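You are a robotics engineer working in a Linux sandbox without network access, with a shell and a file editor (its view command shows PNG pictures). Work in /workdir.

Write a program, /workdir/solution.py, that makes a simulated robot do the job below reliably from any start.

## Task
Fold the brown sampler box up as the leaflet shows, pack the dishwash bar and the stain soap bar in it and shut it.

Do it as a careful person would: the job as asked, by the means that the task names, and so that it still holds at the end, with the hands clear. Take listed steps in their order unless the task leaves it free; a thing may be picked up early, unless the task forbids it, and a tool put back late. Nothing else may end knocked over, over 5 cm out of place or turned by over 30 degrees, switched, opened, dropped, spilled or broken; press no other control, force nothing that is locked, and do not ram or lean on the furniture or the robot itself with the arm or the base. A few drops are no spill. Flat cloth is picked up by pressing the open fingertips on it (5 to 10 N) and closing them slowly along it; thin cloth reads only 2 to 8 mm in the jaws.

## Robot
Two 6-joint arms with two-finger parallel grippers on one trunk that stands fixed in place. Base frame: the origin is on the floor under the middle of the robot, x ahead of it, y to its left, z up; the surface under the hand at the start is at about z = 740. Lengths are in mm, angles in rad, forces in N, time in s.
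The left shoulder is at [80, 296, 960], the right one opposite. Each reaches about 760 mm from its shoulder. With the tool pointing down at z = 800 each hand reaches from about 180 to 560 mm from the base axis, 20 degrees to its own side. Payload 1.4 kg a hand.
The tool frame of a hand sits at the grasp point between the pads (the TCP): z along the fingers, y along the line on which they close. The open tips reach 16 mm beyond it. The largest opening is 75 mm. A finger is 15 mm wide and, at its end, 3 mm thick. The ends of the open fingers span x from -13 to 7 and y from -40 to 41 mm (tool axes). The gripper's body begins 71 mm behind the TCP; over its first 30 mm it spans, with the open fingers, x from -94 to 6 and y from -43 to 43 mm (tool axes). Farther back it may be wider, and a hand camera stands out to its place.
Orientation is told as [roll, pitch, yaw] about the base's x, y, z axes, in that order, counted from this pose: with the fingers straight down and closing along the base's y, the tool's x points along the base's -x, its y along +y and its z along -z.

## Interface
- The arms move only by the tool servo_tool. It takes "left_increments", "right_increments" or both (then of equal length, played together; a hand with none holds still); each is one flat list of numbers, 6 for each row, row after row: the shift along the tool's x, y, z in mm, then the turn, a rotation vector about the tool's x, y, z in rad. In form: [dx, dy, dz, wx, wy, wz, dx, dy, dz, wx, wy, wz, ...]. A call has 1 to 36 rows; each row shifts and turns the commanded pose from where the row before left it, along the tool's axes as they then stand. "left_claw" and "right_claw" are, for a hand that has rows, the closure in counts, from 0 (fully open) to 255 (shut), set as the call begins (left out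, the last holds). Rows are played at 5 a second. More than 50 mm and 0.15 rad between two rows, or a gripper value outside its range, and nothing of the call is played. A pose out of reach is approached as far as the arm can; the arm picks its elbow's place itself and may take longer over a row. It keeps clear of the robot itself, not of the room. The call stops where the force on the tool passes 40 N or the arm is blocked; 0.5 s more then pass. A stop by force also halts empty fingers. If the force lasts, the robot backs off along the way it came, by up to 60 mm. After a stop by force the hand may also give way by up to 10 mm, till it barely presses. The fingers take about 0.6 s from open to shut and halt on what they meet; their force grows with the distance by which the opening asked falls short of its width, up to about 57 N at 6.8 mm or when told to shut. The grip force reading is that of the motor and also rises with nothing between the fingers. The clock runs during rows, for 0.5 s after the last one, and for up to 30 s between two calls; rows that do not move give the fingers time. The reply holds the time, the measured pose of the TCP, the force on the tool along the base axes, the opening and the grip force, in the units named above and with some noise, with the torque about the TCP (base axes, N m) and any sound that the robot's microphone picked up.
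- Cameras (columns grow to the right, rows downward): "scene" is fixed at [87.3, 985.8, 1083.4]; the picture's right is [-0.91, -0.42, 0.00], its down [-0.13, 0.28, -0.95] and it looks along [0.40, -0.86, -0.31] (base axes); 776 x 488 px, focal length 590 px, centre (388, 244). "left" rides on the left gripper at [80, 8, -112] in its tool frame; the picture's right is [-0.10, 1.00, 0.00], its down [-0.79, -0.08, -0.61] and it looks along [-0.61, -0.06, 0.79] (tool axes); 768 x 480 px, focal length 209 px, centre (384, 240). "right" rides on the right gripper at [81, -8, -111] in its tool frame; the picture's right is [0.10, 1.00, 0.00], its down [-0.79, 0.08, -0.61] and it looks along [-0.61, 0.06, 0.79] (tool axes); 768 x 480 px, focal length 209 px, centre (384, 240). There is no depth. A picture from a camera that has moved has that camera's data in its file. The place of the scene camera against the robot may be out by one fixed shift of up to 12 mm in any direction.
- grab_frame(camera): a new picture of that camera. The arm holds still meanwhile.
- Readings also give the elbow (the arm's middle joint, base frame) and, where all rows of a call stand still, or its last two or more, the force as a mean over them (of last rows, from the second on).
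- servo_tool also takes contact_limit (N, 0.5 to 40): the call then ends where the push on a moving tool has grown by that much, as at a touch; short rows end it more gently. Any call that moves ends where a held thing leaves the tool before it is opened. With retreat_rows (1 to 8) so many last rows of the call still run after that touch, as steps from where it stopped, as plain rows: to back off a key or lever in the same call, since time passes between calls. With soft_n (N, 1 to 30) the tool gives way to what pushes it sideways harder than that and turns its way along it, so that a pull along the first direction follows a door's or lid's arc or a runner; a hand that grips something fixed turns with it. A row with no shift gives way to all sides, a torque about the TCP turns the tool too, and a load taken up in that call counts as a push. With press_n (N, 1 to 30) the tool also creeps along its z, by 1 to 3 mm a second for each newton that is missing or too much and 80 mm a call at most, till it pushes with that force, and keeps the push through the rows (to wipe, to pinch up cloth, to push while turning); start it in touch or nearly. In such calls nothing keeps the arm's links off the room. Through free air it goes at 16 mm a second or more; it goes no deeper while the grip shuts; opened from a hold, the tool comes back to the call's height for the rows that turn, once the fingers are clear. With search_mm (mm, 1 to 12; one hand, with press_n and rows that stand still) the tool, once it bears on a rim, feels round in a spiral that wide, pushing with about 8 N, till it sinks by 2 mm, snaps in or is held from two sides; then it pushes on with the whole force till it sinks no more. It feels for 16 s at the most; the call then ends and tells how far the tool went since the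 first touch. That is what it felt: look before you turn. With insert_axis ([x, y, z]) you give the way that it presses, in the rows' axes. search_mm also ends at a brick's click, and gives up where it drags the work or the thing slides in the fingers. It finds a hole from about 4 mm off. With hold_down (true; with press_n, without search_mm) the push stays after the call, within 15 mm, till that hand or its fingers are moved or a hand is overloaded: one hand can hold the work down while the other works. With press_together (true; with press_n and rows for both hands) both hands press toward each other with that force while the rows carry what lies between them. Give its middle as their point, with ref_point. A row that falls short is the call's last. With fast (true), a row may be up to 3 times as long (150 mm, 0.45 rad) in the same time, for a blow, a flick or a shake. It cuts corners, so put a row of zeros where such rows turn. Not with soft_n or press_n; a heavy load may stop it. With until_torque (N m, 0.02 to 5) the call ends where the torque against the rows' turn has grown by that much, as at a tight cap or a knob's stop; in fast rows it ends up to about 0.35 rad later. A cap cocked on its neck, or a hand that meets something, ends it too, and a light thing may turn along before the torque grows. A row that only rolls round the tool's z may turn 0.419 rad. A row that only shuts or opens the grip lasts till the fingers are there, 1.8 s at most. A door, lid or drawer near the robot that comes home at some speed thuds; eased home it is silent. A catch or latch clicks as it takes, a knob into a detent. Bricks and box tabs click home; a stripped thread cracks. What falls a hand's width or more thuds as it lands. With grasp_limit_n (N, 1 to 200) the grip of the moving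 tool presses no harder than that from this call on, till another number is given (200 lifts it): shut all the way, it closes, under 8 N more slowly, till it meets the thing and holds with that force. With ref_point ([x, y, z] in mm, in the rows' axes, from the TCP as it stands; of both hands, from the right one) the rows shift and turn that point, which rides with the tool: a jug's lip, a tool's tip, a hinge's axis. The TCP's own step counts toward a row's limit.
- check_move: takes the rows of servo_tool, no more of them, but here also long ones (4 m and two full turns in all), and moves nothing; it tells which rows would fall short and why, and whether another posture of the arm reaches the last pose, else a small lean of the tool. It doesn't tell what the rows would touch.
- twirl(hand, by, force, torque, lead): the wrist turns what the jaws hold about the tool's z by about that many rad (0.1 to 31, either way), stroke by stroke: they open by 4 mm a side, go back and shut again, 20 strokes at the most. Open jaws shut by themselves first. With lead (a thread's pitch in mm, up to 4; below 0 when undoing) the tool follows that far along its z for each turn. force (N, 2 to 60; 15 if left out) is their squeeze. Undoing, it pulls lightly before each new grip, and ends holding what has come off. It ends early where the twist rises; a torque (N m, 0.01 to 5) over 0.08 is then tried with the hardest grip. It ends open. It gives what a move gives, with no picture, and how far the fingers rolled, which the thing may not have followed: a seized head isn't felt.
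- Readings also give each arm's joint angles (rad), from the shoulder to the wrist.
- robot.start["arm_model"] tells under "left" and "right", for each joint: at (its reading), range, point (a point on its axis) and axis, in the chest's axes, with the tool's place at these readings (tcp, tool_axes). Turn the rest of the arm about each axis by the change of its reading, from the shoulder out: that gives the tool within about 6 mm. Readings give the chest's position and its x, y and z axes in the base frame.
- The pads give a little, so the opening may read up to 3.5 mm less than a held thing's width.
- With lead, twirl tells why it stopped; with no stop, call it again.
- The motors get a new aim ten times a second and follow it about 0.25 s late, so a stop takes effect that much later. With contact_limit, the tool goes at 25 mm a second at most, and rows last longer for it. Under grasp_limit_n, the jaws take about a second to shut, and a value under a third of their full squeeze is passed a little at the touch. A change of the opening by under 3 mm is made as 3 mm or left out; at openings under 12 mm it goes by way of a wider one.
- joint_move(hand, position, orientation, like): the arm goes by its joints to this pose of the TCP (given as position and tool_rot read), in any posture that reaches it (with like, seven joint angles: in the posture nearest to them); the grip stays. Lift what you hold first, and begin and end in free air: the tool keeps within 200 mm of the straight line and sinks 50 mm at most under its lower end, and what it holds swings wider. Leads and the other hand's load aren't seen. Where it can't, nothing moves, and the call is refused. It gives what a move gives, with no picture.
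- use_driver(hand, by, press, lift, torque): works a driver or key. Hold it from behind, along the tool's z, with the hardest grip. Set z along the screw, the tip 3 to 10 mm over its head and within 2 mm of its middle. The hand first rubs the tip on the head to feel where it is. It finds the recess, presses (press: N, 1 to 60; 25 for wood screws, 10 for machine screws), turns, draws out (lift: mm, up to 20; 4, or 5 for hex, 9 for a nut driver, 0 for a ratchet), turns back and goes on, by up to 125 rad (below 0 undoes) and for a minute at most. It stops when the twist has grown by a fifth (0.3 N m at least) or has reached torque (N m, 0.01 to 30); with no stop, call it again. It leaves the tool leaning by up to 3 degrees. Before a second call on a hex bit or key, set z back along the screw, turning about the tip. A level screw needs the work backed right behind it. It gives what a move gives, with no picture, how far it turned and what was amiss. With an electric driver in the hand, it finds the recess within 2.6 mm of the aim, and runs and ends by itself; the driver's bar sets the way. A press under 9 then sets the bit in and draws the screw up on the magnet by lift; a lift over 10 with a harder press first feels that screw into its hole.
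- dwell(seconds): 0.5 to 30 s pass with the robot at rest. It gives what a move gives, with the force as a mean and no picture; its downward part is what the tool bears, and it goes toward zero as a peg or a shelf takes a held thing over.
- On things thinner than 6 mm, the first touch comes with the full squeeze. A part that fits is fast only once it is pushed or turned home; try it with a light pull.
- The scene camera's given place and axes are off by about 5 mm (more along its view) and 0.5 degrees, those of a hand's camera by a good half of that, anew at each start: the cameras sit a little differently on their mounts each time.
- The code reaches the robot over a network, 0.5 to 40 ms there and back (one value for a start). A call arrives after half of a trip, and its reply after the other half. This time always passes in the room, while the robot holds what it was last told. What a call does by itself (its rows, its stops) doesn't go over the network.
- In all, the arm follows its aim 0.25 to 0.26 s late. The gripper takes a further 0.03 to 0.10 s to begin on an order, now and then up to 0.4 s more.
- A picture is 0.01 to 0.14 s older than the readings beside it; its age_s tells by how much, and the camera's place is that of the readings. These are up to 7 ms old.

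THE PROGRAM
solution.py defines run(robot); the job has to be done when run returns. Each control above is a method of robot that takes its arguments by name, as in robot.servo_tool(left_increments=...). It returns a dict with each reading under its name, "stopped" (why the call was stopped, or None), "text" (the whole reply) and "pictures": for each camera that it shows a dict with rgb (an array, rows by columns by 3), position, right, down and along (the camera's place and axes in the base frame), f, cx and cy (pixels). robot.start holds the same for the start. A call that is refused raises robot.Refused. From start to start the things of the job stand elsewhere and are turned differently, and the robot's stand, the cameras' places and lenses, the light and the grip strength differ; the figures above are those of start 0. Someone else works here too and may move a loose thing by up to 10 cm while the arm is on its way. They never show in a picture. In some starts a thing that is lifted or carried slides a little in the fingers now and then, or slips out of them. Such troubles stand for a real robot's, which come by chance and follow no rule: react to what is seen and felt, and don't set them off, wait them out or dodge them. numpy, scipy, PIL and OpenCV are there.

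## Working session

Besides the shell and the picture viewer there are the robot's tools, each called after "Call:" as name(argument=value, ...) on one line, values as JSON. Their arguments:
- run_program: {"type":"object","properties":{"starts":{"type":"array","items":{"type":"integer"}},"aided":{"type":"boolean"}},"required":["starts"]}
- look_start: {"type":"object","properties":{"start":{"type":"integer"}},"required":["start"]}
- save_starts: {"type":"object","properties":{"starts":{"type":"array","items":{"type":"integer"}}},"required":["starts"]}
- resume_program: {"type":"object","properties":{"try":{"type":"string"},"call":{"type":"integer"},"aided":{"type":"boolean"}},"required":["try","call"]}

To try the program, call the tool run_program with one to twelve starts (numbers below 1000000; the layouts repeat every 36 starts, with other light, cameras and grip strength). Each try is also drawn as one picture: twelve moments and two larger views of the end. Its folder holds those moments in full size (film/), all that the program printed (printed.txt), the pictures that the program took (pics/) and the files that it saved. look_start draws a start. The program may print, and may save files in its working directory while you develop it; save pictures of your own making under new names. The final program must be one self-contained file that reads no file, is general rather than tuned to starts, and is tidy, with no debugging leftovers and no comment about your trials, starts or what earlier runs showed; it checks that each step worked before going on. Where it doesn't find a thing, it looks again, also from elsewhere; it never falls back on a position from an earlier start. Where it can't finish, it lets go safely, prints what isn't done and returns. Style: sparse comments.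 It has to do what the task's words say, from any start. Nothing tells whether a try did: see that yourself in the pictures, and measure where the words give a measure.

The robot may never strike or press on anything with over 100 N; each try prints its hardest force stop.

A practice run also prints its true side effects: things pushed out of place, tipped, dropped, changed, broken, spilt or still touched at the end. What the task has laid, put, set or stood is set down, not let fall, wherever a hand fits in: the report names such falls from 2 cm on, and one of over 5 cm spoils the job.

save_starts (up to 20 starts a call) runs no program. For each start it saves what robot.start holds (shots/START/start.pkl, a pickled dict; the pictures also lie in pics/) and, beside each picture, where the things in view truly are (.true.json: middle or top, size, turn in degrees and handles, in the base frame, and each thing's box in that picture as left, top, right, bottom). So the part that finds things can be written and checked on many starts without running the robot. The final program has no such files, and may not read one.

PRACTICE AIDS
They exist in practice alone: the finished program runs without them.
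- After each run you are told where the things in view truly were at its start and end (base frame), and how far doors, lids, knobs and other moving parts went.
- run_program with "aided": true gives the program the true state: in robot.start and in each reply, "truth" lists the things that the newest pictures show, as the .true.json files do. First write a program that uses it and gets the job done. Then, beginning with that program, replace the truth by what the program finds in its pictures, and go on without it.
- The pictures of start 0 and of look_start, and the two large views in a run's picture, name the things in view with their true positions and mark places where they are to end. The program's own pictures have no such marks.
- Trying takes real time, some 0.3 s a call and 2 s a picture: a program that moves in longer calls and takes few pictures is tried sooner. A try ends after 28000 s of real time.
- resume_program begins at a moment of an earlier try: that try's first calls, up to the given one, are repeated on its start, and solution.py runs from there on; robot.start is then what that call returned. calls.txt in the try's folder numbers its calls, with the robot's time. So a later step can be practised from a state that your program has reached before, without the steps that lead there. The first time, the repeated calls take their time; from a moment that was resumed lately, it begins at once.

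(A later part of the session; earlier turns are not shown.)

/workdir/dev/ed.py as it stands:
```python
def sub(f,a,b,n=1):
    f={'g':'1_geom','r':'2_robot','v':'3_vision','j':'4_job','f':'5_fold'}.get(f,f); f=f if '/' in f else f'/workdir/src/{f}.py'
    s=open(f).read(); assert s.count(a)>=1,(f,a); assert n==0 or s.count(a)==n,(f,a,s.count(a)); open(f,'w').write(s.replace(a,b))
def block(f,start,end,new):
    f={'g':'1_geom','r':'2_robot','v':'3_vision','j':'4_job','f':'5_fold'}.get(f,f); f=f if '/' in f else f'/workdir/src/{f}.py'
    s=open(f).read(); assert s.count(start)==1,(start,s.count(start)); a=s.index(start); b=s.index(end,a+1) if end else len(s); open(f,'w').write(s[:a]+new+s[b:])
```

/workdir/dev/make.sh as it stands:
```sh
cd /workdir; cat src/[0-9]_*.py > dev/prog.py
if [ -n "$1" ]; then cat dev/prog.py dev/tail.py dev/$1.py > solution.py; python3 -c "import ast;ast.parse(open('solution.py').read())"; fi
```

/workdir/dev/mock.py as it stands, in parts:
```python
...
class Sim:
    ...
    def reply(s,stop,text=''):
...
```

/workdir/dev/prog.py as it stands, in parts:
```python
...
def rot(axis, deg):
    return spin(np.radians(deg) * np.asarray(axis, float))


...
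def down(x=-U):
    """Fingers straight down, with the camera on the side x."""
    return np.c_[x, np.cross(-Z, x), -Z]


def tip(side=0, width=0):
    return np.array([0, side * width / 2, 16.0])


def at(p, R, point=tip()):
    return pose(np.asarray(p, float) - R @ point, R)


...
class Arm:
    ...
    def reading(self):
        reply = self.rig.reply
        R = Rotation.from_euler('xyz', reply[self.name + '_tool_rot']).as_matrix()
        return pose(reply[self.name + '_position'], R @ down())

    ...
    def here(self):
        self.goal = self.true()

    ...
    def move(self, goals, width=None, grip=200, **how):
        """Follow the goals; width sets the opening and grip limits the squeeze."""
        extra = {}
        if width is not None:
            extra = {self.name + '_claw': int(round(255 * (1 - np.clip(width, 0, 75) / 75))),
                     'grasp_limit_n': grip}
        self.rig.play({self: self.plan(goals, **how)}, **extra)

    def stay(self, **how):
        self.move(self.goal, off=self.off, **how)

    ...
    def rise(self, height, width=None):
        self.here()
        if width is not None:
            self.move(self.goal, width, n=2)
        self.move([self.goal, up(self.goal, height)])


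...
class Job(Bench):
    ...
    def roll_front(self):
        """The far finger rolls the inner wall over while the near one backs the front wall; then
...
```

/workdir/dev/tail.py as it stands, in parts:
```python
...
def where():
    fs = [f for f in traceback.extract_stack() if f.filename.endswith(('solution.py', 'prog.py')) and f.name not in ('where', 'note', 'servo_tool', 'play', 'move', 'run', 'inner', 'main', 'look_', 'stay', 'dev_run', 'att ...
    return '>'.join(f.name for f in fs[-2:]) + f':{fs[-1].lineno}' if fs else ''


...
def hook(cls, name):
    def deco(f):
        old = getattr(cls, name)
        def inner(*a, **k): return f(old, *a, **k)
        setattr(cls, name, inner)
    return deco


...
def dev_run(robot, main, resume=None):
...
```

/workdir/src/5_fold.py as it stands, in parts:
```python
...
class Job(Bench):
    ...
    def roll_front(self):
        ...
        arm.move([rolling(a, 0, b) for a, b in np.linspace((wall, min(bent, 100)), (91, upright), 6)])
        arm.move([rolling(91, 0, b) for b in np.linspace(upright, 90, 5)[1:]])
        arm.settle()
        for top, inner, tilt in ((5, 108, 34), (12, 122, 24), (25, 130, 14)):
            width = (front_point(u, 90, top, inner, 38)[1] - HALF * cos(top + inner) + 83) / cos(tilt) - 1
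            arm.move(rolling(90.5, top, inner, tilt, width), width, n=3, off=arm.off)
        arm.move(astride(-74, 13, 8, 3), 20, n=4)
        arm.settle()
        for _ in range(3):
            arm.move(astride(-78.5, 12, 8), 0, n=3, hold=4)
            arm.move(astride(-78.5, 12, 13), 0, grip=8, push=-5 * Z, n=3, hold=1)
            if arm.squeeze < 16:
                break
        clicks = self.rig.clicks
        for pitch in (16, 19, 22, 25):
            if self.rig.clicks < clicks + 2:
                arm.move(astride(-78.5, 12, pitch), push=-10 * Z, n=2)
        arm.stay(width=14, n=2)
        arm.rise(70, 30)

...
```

```bash
cd /workdir && ls runs | tail -22; cat dev/last.sh dev/brief.sh; ls runs/079_start112; grep -n "" runs/079_start112/calls.txt | head -5
```

```text
066_start240
066_start243
067_start225
068_start225
069_start225
070_start225
071_start225
072_start225
073_start225
074_start225
075_start225
076_start225
077_start225
078_start225
079_start109
079_start112
079_start115
079_start118
079_start121
079_start124
079_start127
079_start130
# usage: last.sh [run prefix] [width] [grep -v pattern]
n=${1:-$(ls /workdir/runs | tail -1 | cut -c1-3)}
for d in $([ -d /workdir/runs/$n ] && echo /workdir/runs/$n || echo /workdir/runs/$n*); do echo "== $(basename $d)"; sed 's/\.0,/,/g; s/\.0\]/]/g; s/  */ /g; s/\[ /[/g; s/\. / /g; s/\.\]/]/g' $d/out.txt | grep -v '^ *[~^]*$' | grep -v "${3:-xxxx}" | cut -c1-${2:-170}; done
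# usage: brief.sh [run prefix] [width]: only what went amiss, at most 14 lines a run
n=${1:-$(ls /workdir/runs | tail -1 | cut -c1-3)}
sh /workdir/dev/last.sh $n ${2:-120} | python3 -c "
import sys,re,collections
k=0; seen=collections.Counter(); looks=collections.Counter()
for l in sys.stdin:
    l=l.rstrip()
    if l.startswith('=='): k=0; seen.clear(); looks.clear(); print(l); continue
    m=re.match(r'L\d+ c\d+ t\d+ (\S+) q(\S+) \[.*?\] (e\[(.*?)\])?',l)
    if m:
        looks[m[1]]+=1
        e=[abs(float(x)) for x in (m[4] or '0').split()]
        if float(m[2])>.86 and max(e)<5.5: continue
    elif l.startswith('MARK end'): print(l[5:].split(' real')[0], {a:b for a,b in looks.items() if b>dict(fold_side=5,fold_ear=14,take=9,fold_front=5,fold_wing=5,look_inside=3,shut=2,fold_lid_flap=2,raise_back=2,look_over=2,bring=2).get(a,3)}); continue
    elif re.match(r' *(slip|felt|heard|sag|edge|MARK|bar |study|F [lr]|pack.*True)',l) and not 'thud' in l: continue
    l=re.sub(r'row \d+ \((\w)\w+ hand\): F at (\d+) N \(the reading\w*',r'\1 \2N',l); l=re.sub(r'hand out of reach, approached as far as the arm can: ','',l)
    key=re.sub(r'\d+','',l)[:40]; seen[key]+=1
    if not re.match('END|GAVE',l):
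        if seen[key]>2: continue
        k+=1
        if k>14: continue
    print(l)
"
calls.txt
film
film.png
log.pkl
mark_c122.pkl
mark_c126.pkl
mark_c137.pkl
mark_c153.pkl
mark_c169.pkl
mark_c180.pkl
mark_c20.pkl
mark_c204.pkl
mark_c209.pkl
mark_c226.pkl
mark_c236.pkl
mark_c247.pkl
mark_c260.pkl
mark_c270.pkl
mark_c281.pkl
mark_c289.pkl
mark_c301.pkl
mark_c31.pkl
mark_c311.pkl
mark_c322.pkl
mark_c334.pkl
mark_c344.pkl
mark_c354.pkl
mark_c362.pkl
mark_c378.pkl
mark_c394.pkl
mark_c410.pkl
mark_c422.pkl
mark_c445.pkl
mark_c449.pkl
mark_c484.pkl
mark_c497.pkl
mark_c505.pkl
mark_c509.pkl
mark_c522.pkl
mark_c531.pkl
mark_c546.pkl
mark_c561.pkl
mark_c590.pkl
mark_c596.pkl
mark_c611.pkl
mark_c641.pkl
mark_c647.pkl
mark_c663.pkl
mark_c687.pkl
mark_c700.pkl
mark_c707.pkl
mark_c720.pkl
mark_c743.pkl
mark_c762.pkl
mark_c766.pkl
mark_c791.pkl
mark_c83.pkl
mark_c98.pkl
mark_end.pkl
mark_fold_ears.pkl
mark_fold_front.pkl
mark_fold_lid.pkl
mark_fold_sides.pkl
mark_pack.pkl
mark_prepare.pkl
mark_shut.pkl
mark_tidy_bars.pkl
out.txt
pics
printed.txt
room.png
solution.py
1:1 2.0 s servo_tool
2:2 3.7 s servo_tool
3:3 3.7 s grab_frame
4:4 6.8 s servo_tool
5:5 6.8 s grab_frame
```

```bash
cd /workdir && sh dev/last.sh 079_start112 150 | grep -n -A22 "MARK fold_ears"; sh dev/last.sh 079_start115 150 | grep -n -A22 "MARK fold_ears"; sed -n 449,484p runs/079_start112/calls.txt | tr '\n' ';'
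```

```text
43:MARK fold_ears c357 t510 pics74 real376 cpu19 mem188
44-L25 c362 t520 fold_front q0.98 [389 72 0] e[1.2 -0.8 -0.3] 
45- slip take>pinch:1136
46-L26 c378 t546 take q0.98 [390 68 -1] e[0.8 -0.8 0 ] IN11(+2)
47- slip take>pinch:1136
48-L27 c394 t570 take q0.98 [389 69 -2] e[0.5 -0.2 -0.4] IN18(+2)
49-L28 c410 t588 fold_front q0.99 [378 65 -2] e[0.1 -1.1 -0.2] TOP9(-10) IN57(+8)
50-L29 c422 t602 fold_front q0.98 [377 65 -2] e[0.2 -0.7 -0.2] FW36(+0) IN32(+1)
51- slip fold_front>roll_front:1413
52- slip fold_front>roll_front:1413
53- slip fold_front>roll_front:1415
54- eased 9.8
55-L31 c445 t633 fold_front q0.98 [376 66 -2] e[-0.7 0.1 -0.3] FW52(-1) TOP30(+8) IN74(-5) /0.92 /0.88
56-L33 c449 t637 fold_front q0.99 [376 67 -2] e[-0.4 0.2 -0.6] TOP30(+9) IN74(-8)
57- slip fold_front>roll_front:1413
58- slip fold_front>roll_front:1413
59- slip fold_front>roll_front:1414
60- eased 38.3
61- eased 37.9
62- eased 38.4
63- heard: click, click fold_front>roll_front:1424
64-L34 c484 t682 fold_front q0.98 [385 66 2] e[0.1 -0.7 -0.4] FW90(+0) TOP85(-1) IN95(+1) /0.92 /0.82
65- F r [2 2 29] seat_top>bear:381
48:MARK fold_ears c417 t590 pics86 real415 cpu23 mem188
49-L27 c422 t600 fold_front q0.97 [395 69 0] e[1.4 -1.4 0.3] 
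50- STOP 428 row 1 (right hand): F at 40 N (the reading take>pinch:1124
51- F l stop stopped in row 1 (right hand): the force on the tool passed its limit at 40 N (the readings are from after the stop); the commanded pose is 
52-L28 c434 t613 take q0.98 [394 70 0] e[0.4 -0.7 0.4] IN0(-0)
53-L29 c449 t637 take q0.98 [396 69 -2] e[0.3 -1.5 0.2] IN8(-2)
54-L30 c464 t660 take q0.98 [400 63 -4] e[0.7 -1.1 0.1] RF90(-8) IN17(+0)
55-L31 c479 t677 fold_front q0.98 [379 64 -2] e[0.1 -0.6 0.2] TOP8(-9) IN57(+7)
56-L32 c491 t692 fold_front q0.98 [378 63 -2] e[0.4 0 0.5] FW34(+0) IN32(+1)
57- slip fold_front>roll_front:1413
58- slip fold_front>roll_front:1414
59- eased 10.2
60-L34 c513 t721 fold_front q0.98 [376 67 -3] e[-2.3 -0.7 0.2] FW52(-1) TOP29(+9) IN72(-2) /0.91 /0.88
61-L36 c517 t725 fold_front q0.98 [377 68 -3] e[-1.4 1 -0.1] TOP29(+11)
62- slip fold_front>roll_front:1415
63- eased 42.2
64- eased 42.1
65- eased 42.1
66- F r [-16 -2 26] fold_front>roll_front:1424
67- heard: click, click fold_front>roll_front:1425
68-L37 c550 t769 fold_front q0.98 [385 67 1] e[0.9 -1.1 -0.4] FW90(+0) TOP84(-0) IN95(+1) /0.92 /0.82
69- F r [-2 -0 29] seat_top>bear:381
70- F r [3 3 34] seat_top>bear:381
449 636.8 s grab_frame;450 639.5 s servo_tool;451 640.2 s servo_tool;452 641.2 s servo_tool;453 642.1 s servo_tool;454 645.0 s servo_tool;455 645.7 s servo_tool;456 647.5 s servo_tool;457 648.8 s servo_tool;458 649.6 s servo_tool;459 650.7 s servo_tool;460 652.2 s servo_tool;461 652.9 s servo_tool;462 654.6 s servo_tool;463 655.3 s servo_tool;464 657.1 s servo_tool;465 657.8 s servo_tool;466 658.5 s servo_tool;467 660.5 s servo_tool;468 661.8 s servo_tool;469 663.7 s servo_tool;470 665.0 s servo_tool;471 666.9 s servo_tool;472 668.2 s servo_tool;473 669.2 s servo_tool;474 670.1 s servo_tool;475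 671.0 s servo_tool;476 672.4 s servo_tool;477 673.5 s servo_tool;478 674.5 s servo_tool;479 675.8 s servo_tool;480 677.9 s servo_tool;481 680.1 s servo_tool;482 680.1 s grab_frame;483 681.5 s servo_tool;484 681.5 s grab_frame;
```

```bash
cd /workdir && cat > dev/m2.py <<'EOF'
@hook(Rig, 'play')
def _(old, rig, *a, **k):
    old(rig, *a, **k)
    r = rig.reply
    print('   ', rig.robot.calls, where(), {x: y for x, y in k.items()}, 'w', r['right_gripper_width'], 'g', r['right_grip_force'], np.round(r['right_force']), (r['stopped'] or '')[:60])

def f(job):
    job.roll_front()
    print(job.rig.reply['text'])

def run(robot): dev_run(robot, f, '079_start112/mark_c449')
EOF
sh dev/make.sh m2
```

```text
(no output)
```

Call:
resume_program(try="079_start112", call=449, aided=true)

```text
start 112: the program ran to its end; ended at 651 s after 11 calls; force stops 1, the hardest at 40 N; side effects: sampler front is still touched; sampler roll is still touched; sampler inner is still touched; picture: runs/080_start112/film.png
truly, at the start (base frame, mm): brown sampler box middle [494.0, 226.0, 741.0], turned 140.0 degrees; dishwash bar middle [358.0, -318.0, 749.0], turned -124.0 degrees; brown sampler box inside top [493.0, 224.0, 743.0], turned 140.0 degrees; stain soap bar middle [499.0, -303.0, 749.0], turned -93.0 degrees; brown sampler box right side middle [406.0, 301.0, 741.0], turned to -0.0 degrees (shut 90.0, open 0.0); brown sampler box right front ear middle [476.0, 383.0, 741.0], turned to -0.0 degrees (shut 90.0, open 0.0); brown sampler box right back ear middle [336.0, 219.0, 741.0], turned to 0.0 degrees (shut 90.0, open 0.0); brown sampler box right lid wing middle [272.0, 126.0, 741.0], turned to 0.0 degrees (shut 90.0, open 0.0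); brown sampler box front wall middle [566.0, 310.0, 741.0], turned to -0.0 degrees (shut 90.0, open 0.0); brown sampler box wall top middle [587.0, 335.0, 741.0], turned to 0.0 degrees (shut 90.0, open 0.0); brown sampler box back wall middle [422.0, 141.0, 741.0], turned to -0.0 degrees (shut 90.0, open 0.0); brown sampler box inner wall middle [608.0, 359.0, 741.0], turned to 0.0 degrees (shut 90.0, open 0.0)
truly, at the end (base frame, mm): brown sampler box middle [381.0, 128.0, 741.0], turned -1.0 degrees; dishwash bar middle [358.0, -318.0, 749.0], turned -124.0 degrees; brown sampler box inside top [381.0, 130.0, 743.0], turned -1.0 degrees; stain soap bar middle [499.0, -303.0, 749.0], turned -93.0 degrees; brown sampler box left front ear middle [323.0, 58.0, 770.0], turned to 104.0 degrees (shut 90.0, open 0.0); brown sampler box wall top middle [380.0, 29.0, 801.0], turned to 7.9 degrees (shut 90.0, open 0.0); brown sampler box inner wall middle [380.0, 57.0, 799.0], turned to 109.3 degrees (shut 90.0, open 0.0); brown sampler box front wall middle [380.0, 38.0, 769.0], turned to 73.2 degrees (shut 90.0, open 0.0); brown sampler box left side middle [296.0, 129.0, 771.0], turned to 91.7 degrees (shut 90.0, open 0.0); brown sampler box right front ear middle [437.0, 57.0, 770.0], turned to 105.9 degrees (shut 90.0, open 0.0); brown sampler box left back ear middle [327.0, 207.0, 770.0], turned to 90.1 degrees (shut 90.0, open 0.0); brown sampler box right back ear middle [439.0, 205.0, 769.0], turned to 90.0 degrees (shut 90.0, open 0.0); brown sampler box right side middle [467.0, 126.0, 771.0], turned to 92.0 degrees (shut 90.0, open 0.0); brown sampler box back wall middle [383.0, 239.0, 742.0], turned to 0.0 degrees (shut 90.0, open 0.0); brown sampler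 box lid middle [385.0, 344.0, 741.0], turned to -0.0 degrees (shut 90.0, open 0.0); brown sampler box left lid wing middle [281.0, 349.0, 742.0], turned to 0.2 degrees (shut 90.0, open 0.0)
truly, parts that move: brown sampler box right side turns from 90 (shut) to 0 (open) degrees: -0 at the start, -0 to 146.7 on the way, 92 at the end; brown sampler box right front ear turns from 90 (shut) to 0 (open) degrees: -0 at the start, -24.6 to 172.1 on the way, 105.9 at the end; brown sampler box right back ear turns from 90 (shut) to 0 (open) degrees: 0 at the start, -24.9 to 172.1 on the way, 90 at the end; brown sampler box right lid wing turns from 90 (shut) to 0 (open) degrees: 0 at the start, 0 to 0.5 on the way, 0.4 at the end; brown sampler box front wall turns from 90 (shut) to 0 (open) degrees: -0 at the start, -0.2 to 90.5 on the way, 73.2 at the end; brown sampler box wall top turns from 90 (shut) to 0 (open) degrees: 0 at the start, -16.7 to 59.3 on the way, 7.9 at the end; brown sampler box back wall turns from 90 (shut) to 0 (open) degrees: -0 at the start, -0.8 to 4 on the way, 0 at the end; brown sampler box inner wall turns from 90 (shut) to 0 (open) degrees: 0 at the start, 0 to 131.9 on the way, 109.3 at the end
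```

```bash
cd /workdir && cat runs/080_start112/out.txt | cut -c1-220
```

```text
    450 f>roll_front:1406 {'right_claw': 71, 'grasp_limit_n': 200} w 54.0 g 0.2 [0. 0. 2.] 
    451 f>roll_front:1406 {} w 54.0 g 0.0 [0. 0. 2.] 
    452 f>roll_front:1408 {} w 54.0 g 0.3 [-4. -4.  4.] 
    453 f>roll_front:1409 {} w 54.0 g 0.1 [-3. -3.  4.] 
    454 f>roll_front:1410 {} w 54.0 g 0.0 [-4. -3.  4.] 
    455 f>roll_front:1413 {'right_claw': 104, 'grasp_limit_n': 200} w 44.2 g 1.5 [-4. -3.  6.] 
  slip f>roll_front:1413
    457 f>roll_front:1413 {} w 32.6 g 13.6 [-1. -8. 16.] 
    457 f>roll_front:1413 {'right_claw': 142, 'grasp_limit_n': 200} w 32.6 g 13.6 [-1. -8. 16.] 
    458 f>roll_front:1413 {'right_claw': 182, 'grasp_limit_n': 200} w 29.3 g 43.2 [ 0. -6. 20.] 
  F r [  3. -13.  37.] f>roll_front:1414
    459 f>roll_front:1414 {'right_claw': 187, 'grasp_limit_n': 200} w 30.5 g 50.0 [  3. -13.  37.] 
  STOP 460 row 3 (right hand): F at 40 N (the reading f>roll_front:1417
  F l stop stopped in row 3 (right hand): the force on the tool passed its limit at 40 N (the readings are from after the stop); the commanded pose is now the measured one before [array([ 4., -3., -0.]), array([  3., -13
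GAVE UP an arm was held up
MARK end c460 t651 pics0 real10 cpu1 mem89
```

```bash
cd /workdir && sed -i 's/^    job.roll_front()/    job.left.press(job.B @ eye_pose(-35, 13, 3, tilt=-26), 14, 0); job.roll_front()/' dev/m2.py && sh dev/make.sh m2
```

```text
(no output)
```

Call:
resume_program(try="079_start112", call=449, aided=true)

```text
start 112: the program ran to its end; ended at 666 s after 24 calls; force stops 0; side effects: sampler is still touched; picture: runs/081_start112/film.png
truly, at the start (base frame, mm): brown sampler box middle [494.0, 226.0, 741.0], turned 140.0 degrees; dishwash bar middle [358.0, -318.0, 749.0], turned -124.0 degrees; brown sampler box inside top [493.0, 224.0, 743.0], turned 140.0 degrees; stain soap bar middle [499.0, -303.0, 749.0], turned -93.0 degrees; brown sampler box right side middle [406.0, 301.0, 741.0], turned to -0.0 degrees (shut 90.0, open 0.0); brown sampler box right front ear middle [476.0, 383.0, 741.0], turned to -0.0 degrees (shut 90.0, open 0.0); brown sampler box right back ear middle [336.0, 219.0, 741.0], turned to 0.0 degrees (shut 90.0, open 0.0); brown sampler box right lid wing middle [272.0, 126.0, 741.0], turned to 0.0 degrees (shut 90.0, open 0.0); brown sampler box front wall middle [566.0, 310.0, 741.0], turned to -0.0 degrees (shut 90.0, open 0.0); brown sampler box wall top middle [587.0, 335.0, 741.0], turned to 0.0 degrees (shut 90.0, open 0.0); brown sampler box back wall middle [422.0, 141.0, 741.0], turned to -0.0 degrees (shut 90.0, open 0.0); brown sampler box inner wall middle [608.0, 359.0, 741.0], turned to 0.0 degrees (shut 90.0, open 0.0)
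truly, at the end (base frame, mm): brown sampler box middle [384.0, 69.0, 741.0], turned 1.0 degrees; dishwash bar middle [358.0, -318.0, 749.0], turned -124.0 degrees; brown sampler box inside top [384.0, 71.0, 743.0], turned 1.0 degrees; stain soap bar middle [499.0, -303.0, 749.0], turned -93.0 degrees; brown sampler box left side middle [297.0, 67.0, 771.0], turned to 89.0 degrees (shut 90.0, open 0.0); brown sampler box left back ear middle [324.0, 146.0, 771.0], turned to 90.2 degrees (shut 90.0, open 0.0); brown sampler box wall top middle [386.0, -10.0, 800.0], turned to 82.7 degrees (shut 90.0, open 0.0); brown sampler box left front ear middle [328.0, -11.0, 771.0], turned to 89.6 degrees (shut 90.0, open 0.0); brown sampler box inner wall middle [386.0, -6.0, 772.0], turned to 96.6 degrees (shut 90.0, open 0.0); brown sampler box front wall middle [386.0, -13.0, 771.0], turned to 89.6 degrees (shut 90.0, open 0.0); brown sampler box back wall middle [381.0, 180.0, 742.0], turned to 0.1 degrees (shut 90.0, open 0.0); brown sampler box right back ear middle [439.0, 149.0, 771.0], turned to 90.1 degrees (shut 90.0, open 0.0); brown sampler box right side middle [471.0, 71.0, 771.0], turned to 89.0 degrees (shut 90.0, open 0.0); brown sampler box right front ear middle [443.0, -8.0, 771.0], turned to 89.6 degrees (shut 90.0, open 0.0); brown sampler box lid middle [378.0, 285.0, 742.0], turned to -0.1 degrees (shut 90.0, open 0.0); brown sampler box left lid wing middle [274.0, 286.0, 742.0], turned to 0.2 degrees (shut 90.0, open 0.0)
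truly, parts that move: brown sampler box right side turns from 90 (shut) to 0 (open) degrees: -0 at the start, -0 to 89 on the way, 89 at the end; brown sampler box right front ear turns from 90 (shut) to 0 (open) degrees: -0 at the start, -0 to 90 on the way, 89.6 at the end; brown sampler box right back ear turns from 90 (shut) to 0 (open) degrees: 0 at the start, 0 to 90.1 on the way, 90.1 at the end; brown sampler box right lid wing turns from 90 (shut) to 0 (open) degrees: 0 at the start, 0 to 0 on the way, 0 at the end; brown sampler box front wall turns from 90 (shut) to 0 (open) degrees: -0 at the start, -0 to 90.5 on the way, 89.6 at the end; brown sampler box wall top turns from 90 (shut) to 0 (open) degrees: 0 at the start, 0 to 83.8 on the way, 82.7 at the end; brown sampler box back wall turns from 90 (shut) to 0 (open) degrees: -0 at the start, -0 to 0.1 on the way, 0.1 at the end; brown sampler box inner wall turns from 90 (shut) to 0 (open) degrees: 0 at the start, 0 to 121.8 on the way, 96.6 at the end
```

```bash
cd /workdir && cat runs/081_start112/out.txt | cut -c1-220
```

```text
    450 f>press:384 {'left_claw': 255, 'grasp_limit_n': 200} w 74.9 g 0.1 [-4. -2.  1.] 
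    451 f>press:384 {} w 74.9 g 0.0 [-4. -3.  1.] 
    452 f>press:385 {} w 74.9 g 0.1 [-4. -3. -0.] 
    453 press>bear:381 {} w 74.9 g 0.0 [-4. -3. -0.] 
    454 f>roll_front:1406 {'right_claw': 71, 'grasp_limit_n': 200} w 54.0 g 0.2 [0. 0. 3.] 
    455 f>roll_front:1406 {} w 54.0 g 0.1 [-4. -0.  2.] 
    456 f>roll_front:1408 {} w 54.0 g 0.6 [-3. -6.  4.] 
    457 f>roll_front:1409 {} w 54.0 g 0.4 [-4. -5.  4.] 
    458 f>roll_front:1410 {} w 54.2 g 0.8 [-1. -5.  4.] 
    459 f>roll_front:1413 {'right_claw': 104, 'grasp_limit_n': 200} w 44.4 g 1.3 [-6. -8.  5.] 
    460 f>roll_front:1413 {'right_claw': 142, 'grasp_limit_n': 200} w 31.9 g 2.2 [-6. -8.  5.] 
  slip f>roll_front:1413
    462 f>roll_front:1413 {} w 19.9 g 2.9 [-5. -9.  3.] 
    462 f>roll_front:1413 {'right_claw': 182, 'grasp_limit_n': 200} w 19.9 g 2.9 [-5. -9.  3.] 
    463 f>roll_front:1414 {'right_claw': 187, 'grasp_limit_n': 200} w 19.7 g 2.3 [-2. -6.  3.] 
    464 f>roll_front:1415 {} w 19.7 g 2.0 [-2. -6.  5.] 
    465 f>roll_front:1417 {'right_claw': 255, 'grasp_limit_n': 200} w 8.4 g 44.9 [ 1. -2. -0.] 
    466 f>roll_front:1418 {'right_claw': 255, 'grasp_limit_n': 8} w 9.1 g 9.0 [-7. -5.  5.] 
    467 f>roll_front:1424 {} w 9.1 g 9.7 [-5. -4. 10.] 
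    468 f>roll_front:1424 {} w 9.1 g 10.1 [-14.  -5.  13.] 
    469 f>roll_front:1424 {} w 9.6 g 5.8 [-5.  2. 20.] 
  F r [-12.  -1.  27.] f>roll_front:1424
   heard: click, click f>roll_front:1424
    470 f>roll_front:1424 {} w 10.1 g 8.3 [-12.  -1.  27.] 
    471 f>roll_front:1425 {'right_claw': 207, 'grasp_limit_n': 200} w 13.7 g 0.1 [-5. -1. 27.] 
    472 roll_front>rise:391 {'right_claw': 153, 'grasp_limit_n': 200} w 29.3 g 0.1 [6. 2. 8.] 
    473 roll_front>rise:392 {} w 29.8 g 0.0 [ 2.  0. -2.] 
time_s: 666.3
left_position: [348.3, 87.5, 754.0]
left_tool_rot: [-0.451, -0.005, -0.016]
left_force: [0.4, 0.0, 13.9]
left_torque: [-0.18, -0.01, 0.0]
left_gripper_width: 0.0
left_grip_force: 40.4
left_joint angles: [0.401, 0.665, 0.0, 2.004, 0.288, 1.157, 0.422]
left_elbow: [228.2, 229.1, 1167.9]
right_position: [327.8, -3.7, 840.6]
right_tool_rot: [0.023, 0.38, 0.0]
right_force: [1.7, 0.4, -2.2]
right_torque: [-0.02, -0.11, -0.01]
right_gripper_width: 29.8
right_grip_force: 0.0
right_joint angles: [0.668, 1.023, 0.0, 0.979, 1.429, 1.319, 0.637]
right_elbow: [253.0, -147.9, 1097.1]
right joints allow a turn about the tool's z of: [1.396, -2.793]
chest position: [-0.0, 0.1, 960.0]
chest axes: [[1.0, 0.0, 0.0002], [0.0, 1.0, 0.0], [-0.0002, 0.0, 1.0]]
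MARK end c473 t666 pics0 real23 cpu1 mem89
```

```bash
cd /workdir && cat > dev/m2.py <<'EOF'
@hook(Rig, 'play')
def _(old, rig, *a, **k):
    old(rig, *a, **k)
    r = rig.reply
    print('   ', rig.robot.calls, where(), {x: y for x, y in k.items()}, 'w', r['right_gripper_width'], 'g', r['right_grip_force'], np.round(r['right_force']), (r['stopped'] or '')[:60])

def f(job):
    p = job.rig.robot; job.rig.reply = p.start
    print(p.start['text'])
    for arm in (job.left, job.right):
        arm.here(); arm.command = arm.reading(); arm.off = np.zeros(6)
    arm, B, u = job.right, job.B, -52
    def astride(v, z, pitch, tilt=0):
        return B @ at([u, v, z], rot(U, tilt) @ rot(V, pitch) @ down(), tip() - 8 * U)
    arm.move(astride(-78.5, 12, 13), 0, grip=8, push=-5 * Z, n=3, hold=1)
    print(job.rig.reply['text'])
    arm.stay(width=0, grip=4, hold=4)
    arm.stay(width=0, grip=12, hold=4)
    arm.stay(width=9, hold=4)
    arm.stay(width=0, grip=8, hold=6)
    arm.stay(width=15, hold=4)
    arm.stay(width=0, grip=8, hold=6)

def run(robot): dev_run(robot, f, '079_start112/mark_c449')
EOF
sh dev/make.sh m2
```

```text
(no output)
```

Call:
resume_program(try="079_start112", call=468)

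```text
start 112: the program ran to its end; ended at 674 s after 7 calls; force stops 0; side effects: sampler is still touched; sampler front is still touched; sampler inner is still touched; sampler roll is still touched; picture: runs/082_start112/film.png
truly, at the start (base frame, mm): brown sampler box middle [494.0, 226.0, 741.0], turned 140.0 degrees; dishwash bar middle [358.0, -318.0, 749.0], turned -124.0 degrees; brown sampler box inside top [493.0, 224.0, 743.0], turned 140.0 degrees; stain soap bar middle [499.0, -303.0, 749.0], turned -93.0 degrees; brown sampler box right side middle [406.0, 301.0, 741.0], turned to -0.0 degrees (shut 90.0, open 0.0); brown sampler box right front ear middle [476.0, 383.0, 741.0], turned to -0.0 degrees (shut 90.0, open 0.0); brown sampler box right back ear middle [336.0, 219.0, 741.0], turned to 0.0 degrees (shut 90.0, open 0.0); brown sampler box right lid wing middle [272.0, 126.0, 741.0], turned to 0.0 degrees (shut 90.0, open 0.0); brown sampler box front wall middle [566.0, 310.0, 741.0], turned to -0.0 degrees (shut 90.0, open 0.0); brown sampler box wall top middle [587.0, 335.0, 741.0], turned to 0.0 degrees (shut 90.0, open 0.0); brown sampler box back wall middle [422.0, 141.0, 741.0], turned to -0.0 degrees (shut 90.0, open 0.0); brown sampler box inner wall middle [608.0, 359.0, 741.0], turned to 0.0 degrees (shut 90.0, open 0.0)
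truly, at the end (base frame, mm): brown sampler box middle [378.0, 70.0, 741.0], turned -1.0 degrees; dishwash bar middle [358.0, -318.0, 749.0], turned -124.0 degrees; brown sampler box inside top [378.0, 72.0, 743.0], turned -1.0 degrees; stain soap bar middle [499.0, -303.0, 749.0], turned -93.0 degrees; brown sampler box left front ear middle [318.0, -7.0, 771.0], turned to 90.0 degrees (shut 90.0, open 0.0); brown sampler box front wall middle [376.0, -11.0, 771.0], turned to 90.5 degrees (shut 90.0, open 0.0); brown sampler box inner wall middle [376.0, -5.0, 774.0], turned to 120.5 degrees (shut 90.0, open 0.0); brown sampler box left side middle [291.0, 72.0, 771.0], turned to 88.4 degrees (shut 90.0, open 0.0); brown sampler box left back ear middle [322.0, 150.0, 771.0], turned to 90.2 degrees (shut 90.0, open 0.0); brown sampler box wall top middle [376.0, -8.0, 801.0], turned to 59.0 degrees (shut 90.0, open 0.0); brown sampler box back wall middle [380.0, 181.0, 741.0], turned to 0.1 degrees (shut 90.0, open 0.0); brown sampler box right front ear middle [434.0, -9.0, 771.0], turned to 90.0 degrees (shut 90.0, open 0.0); brown sampler box right back ear middle [437.0, 147.0, 771.0], turned to 90.2 degrees (shut 90.0, open 0.0); brown sampler box right side middle [465.0, 69.0, 771.0], turned to 88.2 degrees (shut 90.0, open 0.0); brown sampler box lid middle [382.0, 287.0, 742.0], turned to -0.1 degrees (shut 90.0, open 0.0); brown sampler box left lid wing middle [278.0, 292.0, 742.0], turned to 0.2 degrees (shut 90.0, open 0.0)
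truly, parts that move: brown sampler box right side turns from 90 (shut) to 0 (open) degrees: -0 at the start, -0 to 88.3 on the way, 88.2 at the end; brown sampler box right front ear turns from 90 (shut) to 0 (open) degrees: -0 at the start, -0 to 90 on the way, 90 at the end; brown sampler box right back ear turns from 90 (shut) to 0 (open) degrees: 0 at the start, 0 to 90.2 on the way, 90.2 at the end; brown sampler box right lid wing turns from 90 (shut) to 0 (open) degrees: 0 at the start, 0 to 0 on the way, 0 at the end; brown sampler box front wall turns from 90 (shut) to 0 (open) degrees: -0 at the start, -0 to 90.5 on the way, 90.5 at the end; brown sampler box wall top turns from 90 (shut) to 0 (open) degrees: 0 at the start, 0 to 59.5 on the way, 59 at the end; brown sampler box back wall turns from 90 (shut) to 0 (open) degrees: -0 at the start, -0 to 0.1 on the way, 0.1 at the end; brown sampler box inner wall turns from 90 (shut) to 0 (open) degrees: 0 at the start, 0 to 122.1 on the way, 120.5 at the end
```

```bash
cd /workdir && cat runs/082_start112/out.txt | cut -c1-220 | grep -v "^left\|^chest\|joint\|elbow"
```

```text
time_s: 661.8
right_position: [319.1, -1.2, 769.0]
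right_tool_rot: [0.03, 0.207, -0.019]
right_force: [-5.8, -4.5, 7.3]
right_torque: [0.01, -0.46, -0.04]
right_gripper_width: 8.4
right_grip_force: 38.7
    450 f:1906 {'right_claw': 255, 'grasp_limit_n': 8} w 8.4 g 37.9 [ 4.  2. 12.] 
time_s: 663.1
right_position: [318.8, -0.4, 768.5]
right_tool_rot: [0.038, 0.223, -0.016]
right_force: [3.6, 2.5, 12.3]
right_torque: [-0.15, -0.35, 0.04]
right_gripper_width: 8.4
right_grip_force: 37.9
    451 f:1908 {'right_claw': 255, 'grasp_limit_n': 4} w 8.4 g 37.4 [ 4.  2. 12.] 
    452 f:1909 {'right_claw': 255, 'grasp_limit_n': 12} w 8.4 g 37.6 [ 3.  2. 11.] 
    453 f:1910 {'right_claw': 224, 'grasp_limit_n': 200} w 9.1 g 15.2 [-3. -3.  4.] 
    454 f:1911 {'right_claw': 255, 'grasp_limit_n': 8} w 9.1 g 8.9 [-5. -5.  4.] 
    455 f:1912 {'right_claw': 204, 'grasp_limit_n': 200} w 15.1 g 0.1 [ 0. -1.  3.] 
    456 f:1913 {'right_claw': 255, 'grasp_limit_n': 8} w 8.9 g 23.3 [6. 4. 3.] 
MARK end c456 t674 pics0 real12 cpu0 mem87
```

```bash
cd /workdir && python3 - <<'EOF'
import sys; sys.path.insert(0,'dev')
from ed import sub
sub('src/5_fold.py', """        for _ in range(3):
            arm.move(astride(-78.5, 12, 8), 0, n=3, hold=4)
            arm.move(astride(-78.5, 12, 13), 0, grip=8, push=-5 * Z, n=3, hold=1)
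            if arm.squeeze < 16:
                break
""", """        arm.move(astride(-78.5, 12, 8), 0, n=3, hold=4)
        for _ in range(3):
            arm.move(astride(-78.5, 12, 13), 0, grip=8, push=-5 * Z, n=3, hold=1)
            if arm.squeeze < 16:
                break
            arm.stay(width=arm.width + .7, hold=4)
""")
EOF
cat > dev/m2.py <<'EOF'
@hook(Rig, 'play')
def _(old, rig, *a, **k):
    old(rig, *a, **k)
    r = rig.reply
    print('   ', rig.robot.calls, where(), {x: y for x, y in k.items()}, 'w', r['right_gripper_width'], 'g', r['right_grip_force'], np.round(r['right_force']), (r['stopped'] or '')[:60])

def f(job):
    p = job.rig.robot; job.rig.reply = p.start; self = job
    for arm in (job.left, job.right):
        arm.here(); arm.command = arm.reading(); arm.off = np.zeros(6)
    arm, B, u = job.right, job.B, -52
    def astride(v, z, pitch, tilt=0):
        return B @ at([u, v, z], rot(U, tilt) @ rot(V, pitch) @ down(), tip() - 8 * U)
    for _ in range(3):
        arm.move(astride(-78.5, 12, 13), 0, grip=8, push=-5 * Z, n=3, hold=1)
        if arm.squeeze < 16:
            break
        arm.stay(width=arm.width + .7, hold=4)
    clicks = self.rig.clicks
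    for pitch in (16, 19, 22, 25):
        if self.rig.clicks < clicks + 2:
            arm.move(astride(-78.5, 12, pitch), push=-10 * Z, n=2)
    arm.stay(width=14, n=2)
    arm.rise(70, 30)

def run(robot): dev_run(robot, f, MARK)
EOF
(cat dev/m2.py; echo "MARK='079_start112/mark_c449'") > dev/m3.py; sh dev/make.sh m3; sed -n 517,545p runs/079_start115/calls.txt | tr '\n' ';'; echo;  sed -n 398,420p runs/066_start225/calls.txt | tr '\n' ';'
```

```text
517 725.3 s grab_frame;518 727.8 s servo_tool;519 728.8 s servo_tool;520 729.7 s servo_tool;521 730.6 s servo_tool;522 733.8 s servo_tool;523 734.5 s servo_tool;524 736.2 s servo_tool;525 737.6 s servo_tool;526 738.3 s servo_tool;527 739.4 s servo_tool;528 740.7 s servo_tool;529 741.8 s servo_tool;530 743.1 s servo_tool;531 744.2 s servo_tool;532 745.0 s servo_tool;533 746.9 s servo_tool;534 748.2 s servo_tool;535 750.2 s servo_tool;536 751.5 s servo_tool;537 753.4 s servo_tool;538 754.8 s servo_tool;539 755.9 s servo_tool;540 756.8 s servo_tool;541 758.3 s servo_tool;542 759.3 s servo_tool;543 760.4 s servo_tool;544 761.4 s servo_tool;545 762.7 s servo_tool;
398 571.6 s grab_frame;399 573.0 s servo_tool;400 573.0 s grab_frame;401 576.9 s servo_tool;402 577.6 s servo_tool;403 579.3 s servo_tool;404 580.6 s servo_tool;405 581.4 s servo_tool;406 583.0 s servo_tool;407 584.1 s servo_tool;408 586.0 s servo_tool;409 586.7 s servo_tool;410 588.0 s servo_tool;411 589.2 s servo_tool;412 590.0 s servo_tool;413 591.5 s servo_tool;414 592.6 s servo_tool;415 593.5 s servo_tool;416 594.4 s servo_tool;417 595.4 s servo_tool;418 596.3 s servo_tool;419 597.4 s servo_tool;420 598.3 s servo_tool;
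```

Call:
resume_program(try="079_start112", call=468)

```text
start 112: the program ran to its end; ended at 679 s after 13 calls; force stops 0; side effects: sampler is still touched; picture: runs/083_start112/film.png
truly, at the start (base frame, mm): brown sampler box middle [494.0, 226.0, 741.0], turned 140.0 degrees; dishwash bar middle [358.0, -318.0, 749.0], turned -124.0 degrees; brown sampler box inside top [493.0, 224.0, 743.0], turned 140.0 degrees; stain soap bar middle [499.0, -303.0, 749.0], turned -93.0 degrees; brown sampler box right side middle [406.0, 301.0, 741.0], turned to -0.0 degrees (shut 90.0, open 0.0); brown sampler box right front ear middle [476.0, 383.0, 741.0], turned to -0.0 degrees (shut 90.0, open 0.0); brown sampler box right back ear middle [336.0, 219.0, 741.0], turned to 0.0 degrees (shut 90.0, open 0.0); brown sampler box right lid wing middle [272.0, 126.0, 741.0], turned to 0.0 degrees (shut 90.0, open 0.0); brown sampler box front wall middle [566.0, 310.0, 741.0], turned to -0.0 degrees (shut 90.0, open 0.0); brown sampler box wall top middle [587.0, 335.0, 741.0], turned to 0.0 degrees (shut 90.0, open 0.0); brown sampler box back wall middle [422.0, 141.0, 741.0], turned to -0.0 degrees (shut 90.0, open 0.0); brown sampler box inner wall middle [608.0, 359.0, 741.0], turned to 0.0 degrees (shut 90.0, open 0.0)
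truly, at the end (base frame, mm): brown sampler box middle [380.0, 69.0, 741.0], turned 0.0 degrees; dishwash bar middle [358.0, -318.0, 749.0], turned -124.0 degrees; brown sampler box inside top [380.0, 71.0, 743.0], turned 0.0 degrees; stain soap bar middle [499.0, -303.0, 749.0], turned -93.0 degrees; brown sampler box left side middle [292.0, 69.0, 771.0], turned to 88.9 degrees (shut 90.0, open 0.0); brown sampler box wall top middle [379.0, -9.0, 800.0], turned to 80.3 degrees (shut 90.0, open 0.0); brown sampler box left front ear middle [322.0, -9.0, 771.0], turned to 89.6 degrees (shut 90.0, open 0.0); brown sampler box left back ear middle [322.0, 147.0, 771.0], turned to 90.2 degrees (shut 90.0, open 0.0); brown sampler box inner wall middle [379.0, -6.0, 772.0], turned to 98.9 degrees (shut 90.0, open 0.0); brown sampler box front wall middle [379.0, -13.0, 771.0], turned to 89.6 degrees (shut 90.0, open 0.0); brown sampler box back wall middle [380.0, 180.0, 742.0], turned to 0.0 degrees (shut 90.0, open 0.0); brown sampler box right back ear middle [437.0, 147.0, 771.0], turned to 90.2 degrees (shut 90.0, open 0.0); brown sampler box right side middle [467.0, 69.0, 771.0], turned to 88.9 degrees (shut 90.0, open 0.0); brown sampler box lid middle [380.0, 285.0, 742.0], turned to -0.0 degrees (shut 90.0, open 0.0); brown sampler box left lid wing middle [275.0, 289.0, 742.0], turned to 0.2 degrees (shut 90.0, open 0.0); brown sampler box right lid wing middle [484.0, 289.0, 742.0], turned to 0.4 degrees (shut 90.0, open 0.0)
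truly, parts that move: brown sampler box right side turns from 90 (shut) to 0 (open) degrees: -0 at the start, -0 to 88.9 on the way, 88.9 at the end; brown sampler box right front ear turns from 90 (shut) to 0 (open) degrees: -0 at the start, -0 to -0 on the way, -0 at the end; brown sampler box right back ear turns from 90 (shut) to 0 (open) degrees: 0 at the start, 0 to 90.2 on the way, 90.2 at the end; brown sampler box right lid wing turns from 90 (shut) to 0 (open) degrees: 0 at the start, 0 to 0.4 on the way, 0.4 at the end; brown sampler box front wall turns from 90 (shut) to 0 (open) degrees: -0 at the start, -0 to 90.5 on the way, 89.6 at the end; brown sampler box wall top turns from 90 (shut) to 0 (open) degrees: 0 at the start, 0 to 80.9 on the way, 80.3 at the end; brown sampler box back wall turns from 90 (shut) to 0 (open) degrees: -0 at the start, -0 to 0.1 on the way, 0 at the end; brown sampler box inner wall turns from 90 (shut) to 0 (open) degrees: 0 at the start, 0 to 121.2 on the way, 98.9 at the end
```

```bash
cd /workdir && cat runs/083_start112/out.txt | cut -c1-220
```

```text
    450 f:1907 {'right_claw': 255, 'grasp_limit_n': 8} w 8.4 g 37.6 [ 2.  0. 11.] 
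    451 f:1910 {'right_claw': 224, 'grasp_limit_n': 200} w 13.0 g 0.0 [-2. -1.  4.] 
    452 f:1907 {'right_claw': 255, 'grasp_limit_n': 8} w 8.9 g 21.8 [-3. -3.  4.] 
    453 f:1910 {'right_claw': 222, 'grasp_limit_n': 200} w 8.9 g 22.2 [0. 0. 3.] 
    454 f:1907 {'right_claw': 255, 'grasp_limit_n': 8} w 8.9 g 21.5 [ 1. -0.  4.] 
    455 f:1910 {'right_claw': 222, 'grasp_limit_n': 200} w 10.1 g 4.1 [2. 0. 3.] 
  slip f:1914
    457 f:1914 {} w 9.6 g 1.0 [-8. -2.  9.] 
    457 f:1914 {} w 9.6 g 1.0 [-8. -2.  9.] 
    458 f:1914 {} w 10.1 g 2.5 [-10.  -2.  17.] 
   heard: click, click f:1914
    459 f:1914 {} w 10.1 g 2.7 [-10.  -0.  22.] 
    460 f:1915 {'right_claw': 207, 'grasp_limit_n': 200} w 13.9 g 0.0 [-3.  1. 21.] 
    461 f>rise:391 {'right_claw': 153, 'grasp_limit_n': 200} w 29.8 g 0.0 [-1. -3.  6.] 
    462 f>rise:392 {} w 30.0 g 0.1 [ 1.  0. -2.] 
MARK end c462 t679 pics0 real14 cpu0 mem87
```

```bash
cd /workdir && python3 - <<'EOF'
import sys; sys.path.insert(0,'dev')
from ed import sub
sub('src/5_fold.py', """        for _ in range(3):
            arm.move(astride(-78.5, 12, 13), 0, grip=8, push=-5 * Z, n=3, hold=1)
            if arm.squeeze < 16:
                break
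            arm.stay(width=arm.width + .7, hold=4)
""", """        arm.move(astride(-78.5, 12, 13), 0, grip=8, push=-5 * Z, n=3, hold=1)
        for width in (9.7, 10, 10.4):
            if arm.squeeze > 16:
                arm.stay(width=width, hold=8)
""")
sub('dev/m2.py', """    for _ in range(3):
        arm.move(astride(-78.5, 12, 13), 0, grip=8, push=-5 * Z, n=3, hold=1)
        if arm.squeeze < 16:
            break
        arm.stay(width=arm.width + .7, hold=4)
""", """    arm.move(astride(-78.5, 12, 13), 0, grip=8, push=-5 * Z, n=3, hold=1)
    for width in (9.7, 10, 10.4):
        if arm.squeeze > 16:
            arm.stay(width=width, hold=8)
""")
EOF
cat >> dev/m2.py <<'EOF'
EOF
(cat dev/m2.py; echo "MARK='079_start112/mark_c449'") > dev/m3.py; sh dev/make.sh m3
```

```text
(no output)
```

Call:
resume_program(try="079_start112", call=468)

```text
start 112: the program ran to its end; ended at 673 s after 8 calls; force stops 0; side effects: sampler is still touched; picture: runs/084_start112/film.png
truly, at the start (base frame, mm): brown sampler box middle [494.0, 226.0, 741.0], turned 140.0 degrees; dishwash bar middle [358.0, -318.0, 749.0], turned -124.0 degrees; brown sampler box inside top [493.0, 224.0, 743.0], turned 140.0 degrees; stain soap bar middle [499.0, -303.0, 749.0], turned -93.0 degrees; brown sampler box right side middle [406.0, 301.0, 741.0], turned to -0.0 degrees (shut 90.0, open 0.0); brown sampler box right front ear middle [476.0, 383.0, 741.0], turned to -0.0 degrees (shut 90.0, open 0.0); brown sampler box right back ear middle [336.0, 219.0, 741.0], turned to 0.0 degrees (shut 90.0, open 0.0); brown sampler box right lid wing middle [272.0, 126.0, 741.0], turned to 0.0 degrees (shut 90.0, open 0.0); brown sampler box front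 wall middle [566.0, 310.0, 741.0], turned to -0.0 degrees (shut 90.0, open 0.0); brown sampler box wall top middle [587.0, 335.0, 741.0], turned to 0.0 degrees (shut 90.0, open 0.0); brown sampler box back wall middle [422.0, 141.0, 741.0], turned to -0.0 degrees (shut 90.0, open 0.0); brown sampler box inner wall middle [608.0, 359.0, 741.0], turned to 0.0 degrees (shut 90.0, open 0.0)
truly, at the end (base frame, mm): brown sampler box middle [381.0, 70.0, 741.0], turned 0.0 degrees; dishwash bar middle [358.0, -318.0, 749.0], turned -124.0 degrees; brown sampler box inside top [381.0, 72.0, 743.0], turned 0.0 degrees; stain soap bar middle [499.0, -303.0, 749.0], turned -93.0 degrees; brown sampler box wall top middle [381.0, -9.0, 800.0], turned to 80.3 degrees (shut 90.0, open 0.0); brown sampler box left front ear middle [324.0, -9.0, 771.0], turned to 89.6 degrees (shut 90.0, open 0.0); brown sampler box left side middle [294.0, 70.0, 771.0], turned to 88.9 degrees (shut 90.0, open 0.0); brown sampler box left back ear middle [323.0, 148.0, 771.0], turned to 90.2 degrees (shut 90.0, open 0.0); brown sampler box inner wall middle [381.0, -5.0, 772.0], turned to 98.9 degrees (shut 90.0, open 0.0); brown sampler box front wall middle [381.0, -12.0, 771.0], turned to 89.6 degrees (shut 90.0, open 0.0); brown sampler box back wall middle [381.0, 181.0, 741.0], turned to 0.1 degrees (shut 90.0, open 0.0); brown sampler box right back ear middle [438.0, 148.0, 771.0], turned to 90.3 degrees (shut 90.0, open 0.0); brown sampler box right side middle [468.0, 70.0, 771.0], turned to 88.9 degrees (shut 90.0, open 0.0); brown sampler box lid middle [380.0, 286.0, 742.0], turned to -0.1 degrees (shut 90.0, open 0.0); brown sampler box left lid wing middle [276.0, 289.0, 742.0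], turned to 0.2 degrees (shut 90.0, open 0.0); brown sampler box right lid wing middle [485.0, 290.0, 742.0], turned to 0.4 degrees (shut 90.0, open 0.0)
truly, parts that move: brown sampler box right side turns from 90 (shut) to 0 (open) degrees: -0 at the start, -0 to 88.9 on the way, 88.9 at the end; brown sampler box right front ear turns from 90 (shut) to 0 (open) degrees: -0 at the start, -0 to -0 on the way, -0 at the end; brown sampler box right back ear turns from 90 (shut) to 0 (open) degrees: 0 at the start, 0 to 90.3 on the way, 90.3 at the end; brown sampler box right lid wing turns from 90 (shut) to 0 (open) degrees: 0 at the start, 0 to 0.4 on the way, 0.4 at the end; brown sampler box front wall turns from 90 (shut) to 0 (open) degrees: -0 at the start, -0 to 90.5 on the way, 89.6 at the end; brown sampler box wall top turns from 90 (shut) to 0 (open) degrees: 0 at the start, 0 to 81.6 on the way, 80.3 at the end; brown sampler box back wall turns from 90 (shut) to 0 (open) degrees: -0 at the start, -0 to 0.1 on the way, 0.1 at the end; brown sampler box inner wall turns from 90 (shut) to 0 (open) degrees: 0 at the start, 0 to 120.3 on the way, 98.9 at the end
```

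```bash
cd /workdir && cat runs/084_start112/out.txt | cut -c1-220; (cat dev/m2.py; echo "MARK='079_start115/mark_c517'") > dev/m3.py; sh dev/make.sh m3
```

```text
    450 f:1905 {'right_claw': 255, 'grasp_limit_n': 8} w 8.4 g 37.6 [ 2.  0. 11.] 
    451 f:1908 {'right_claw': 222, 'grasp_limit_n': 200} w 12.7 g 0.8 [-6. -5.  6.] 
    452 f:1912 {} w 10.1 g 2.0 [-8. -4. 14.] 
    453 f:1912 {} w 10.1 g 2.1 [-10.  -2.  19.] 
   heard: click, click f:1912
    454 f:1912 {} w 10.1 g 3.6 [-12.  -1.  24.] 
    455 f:1913 {'right_claw': 207, 'grasp_limit_n': 200} w 13.9 g 0.0 [-4. -0. 25.] 
    456 f>rise:391 {'right_claw': 153, 'grasp_limit_n': 200} w 29.8 g 0.1 [-1. -1. 11.] 
    457 f>rise:392 {} w 30.0 g 0.0 [ 0.  1. -4.] 
MARK end c457 t673 pics0 real10 cpu0 mem87
```

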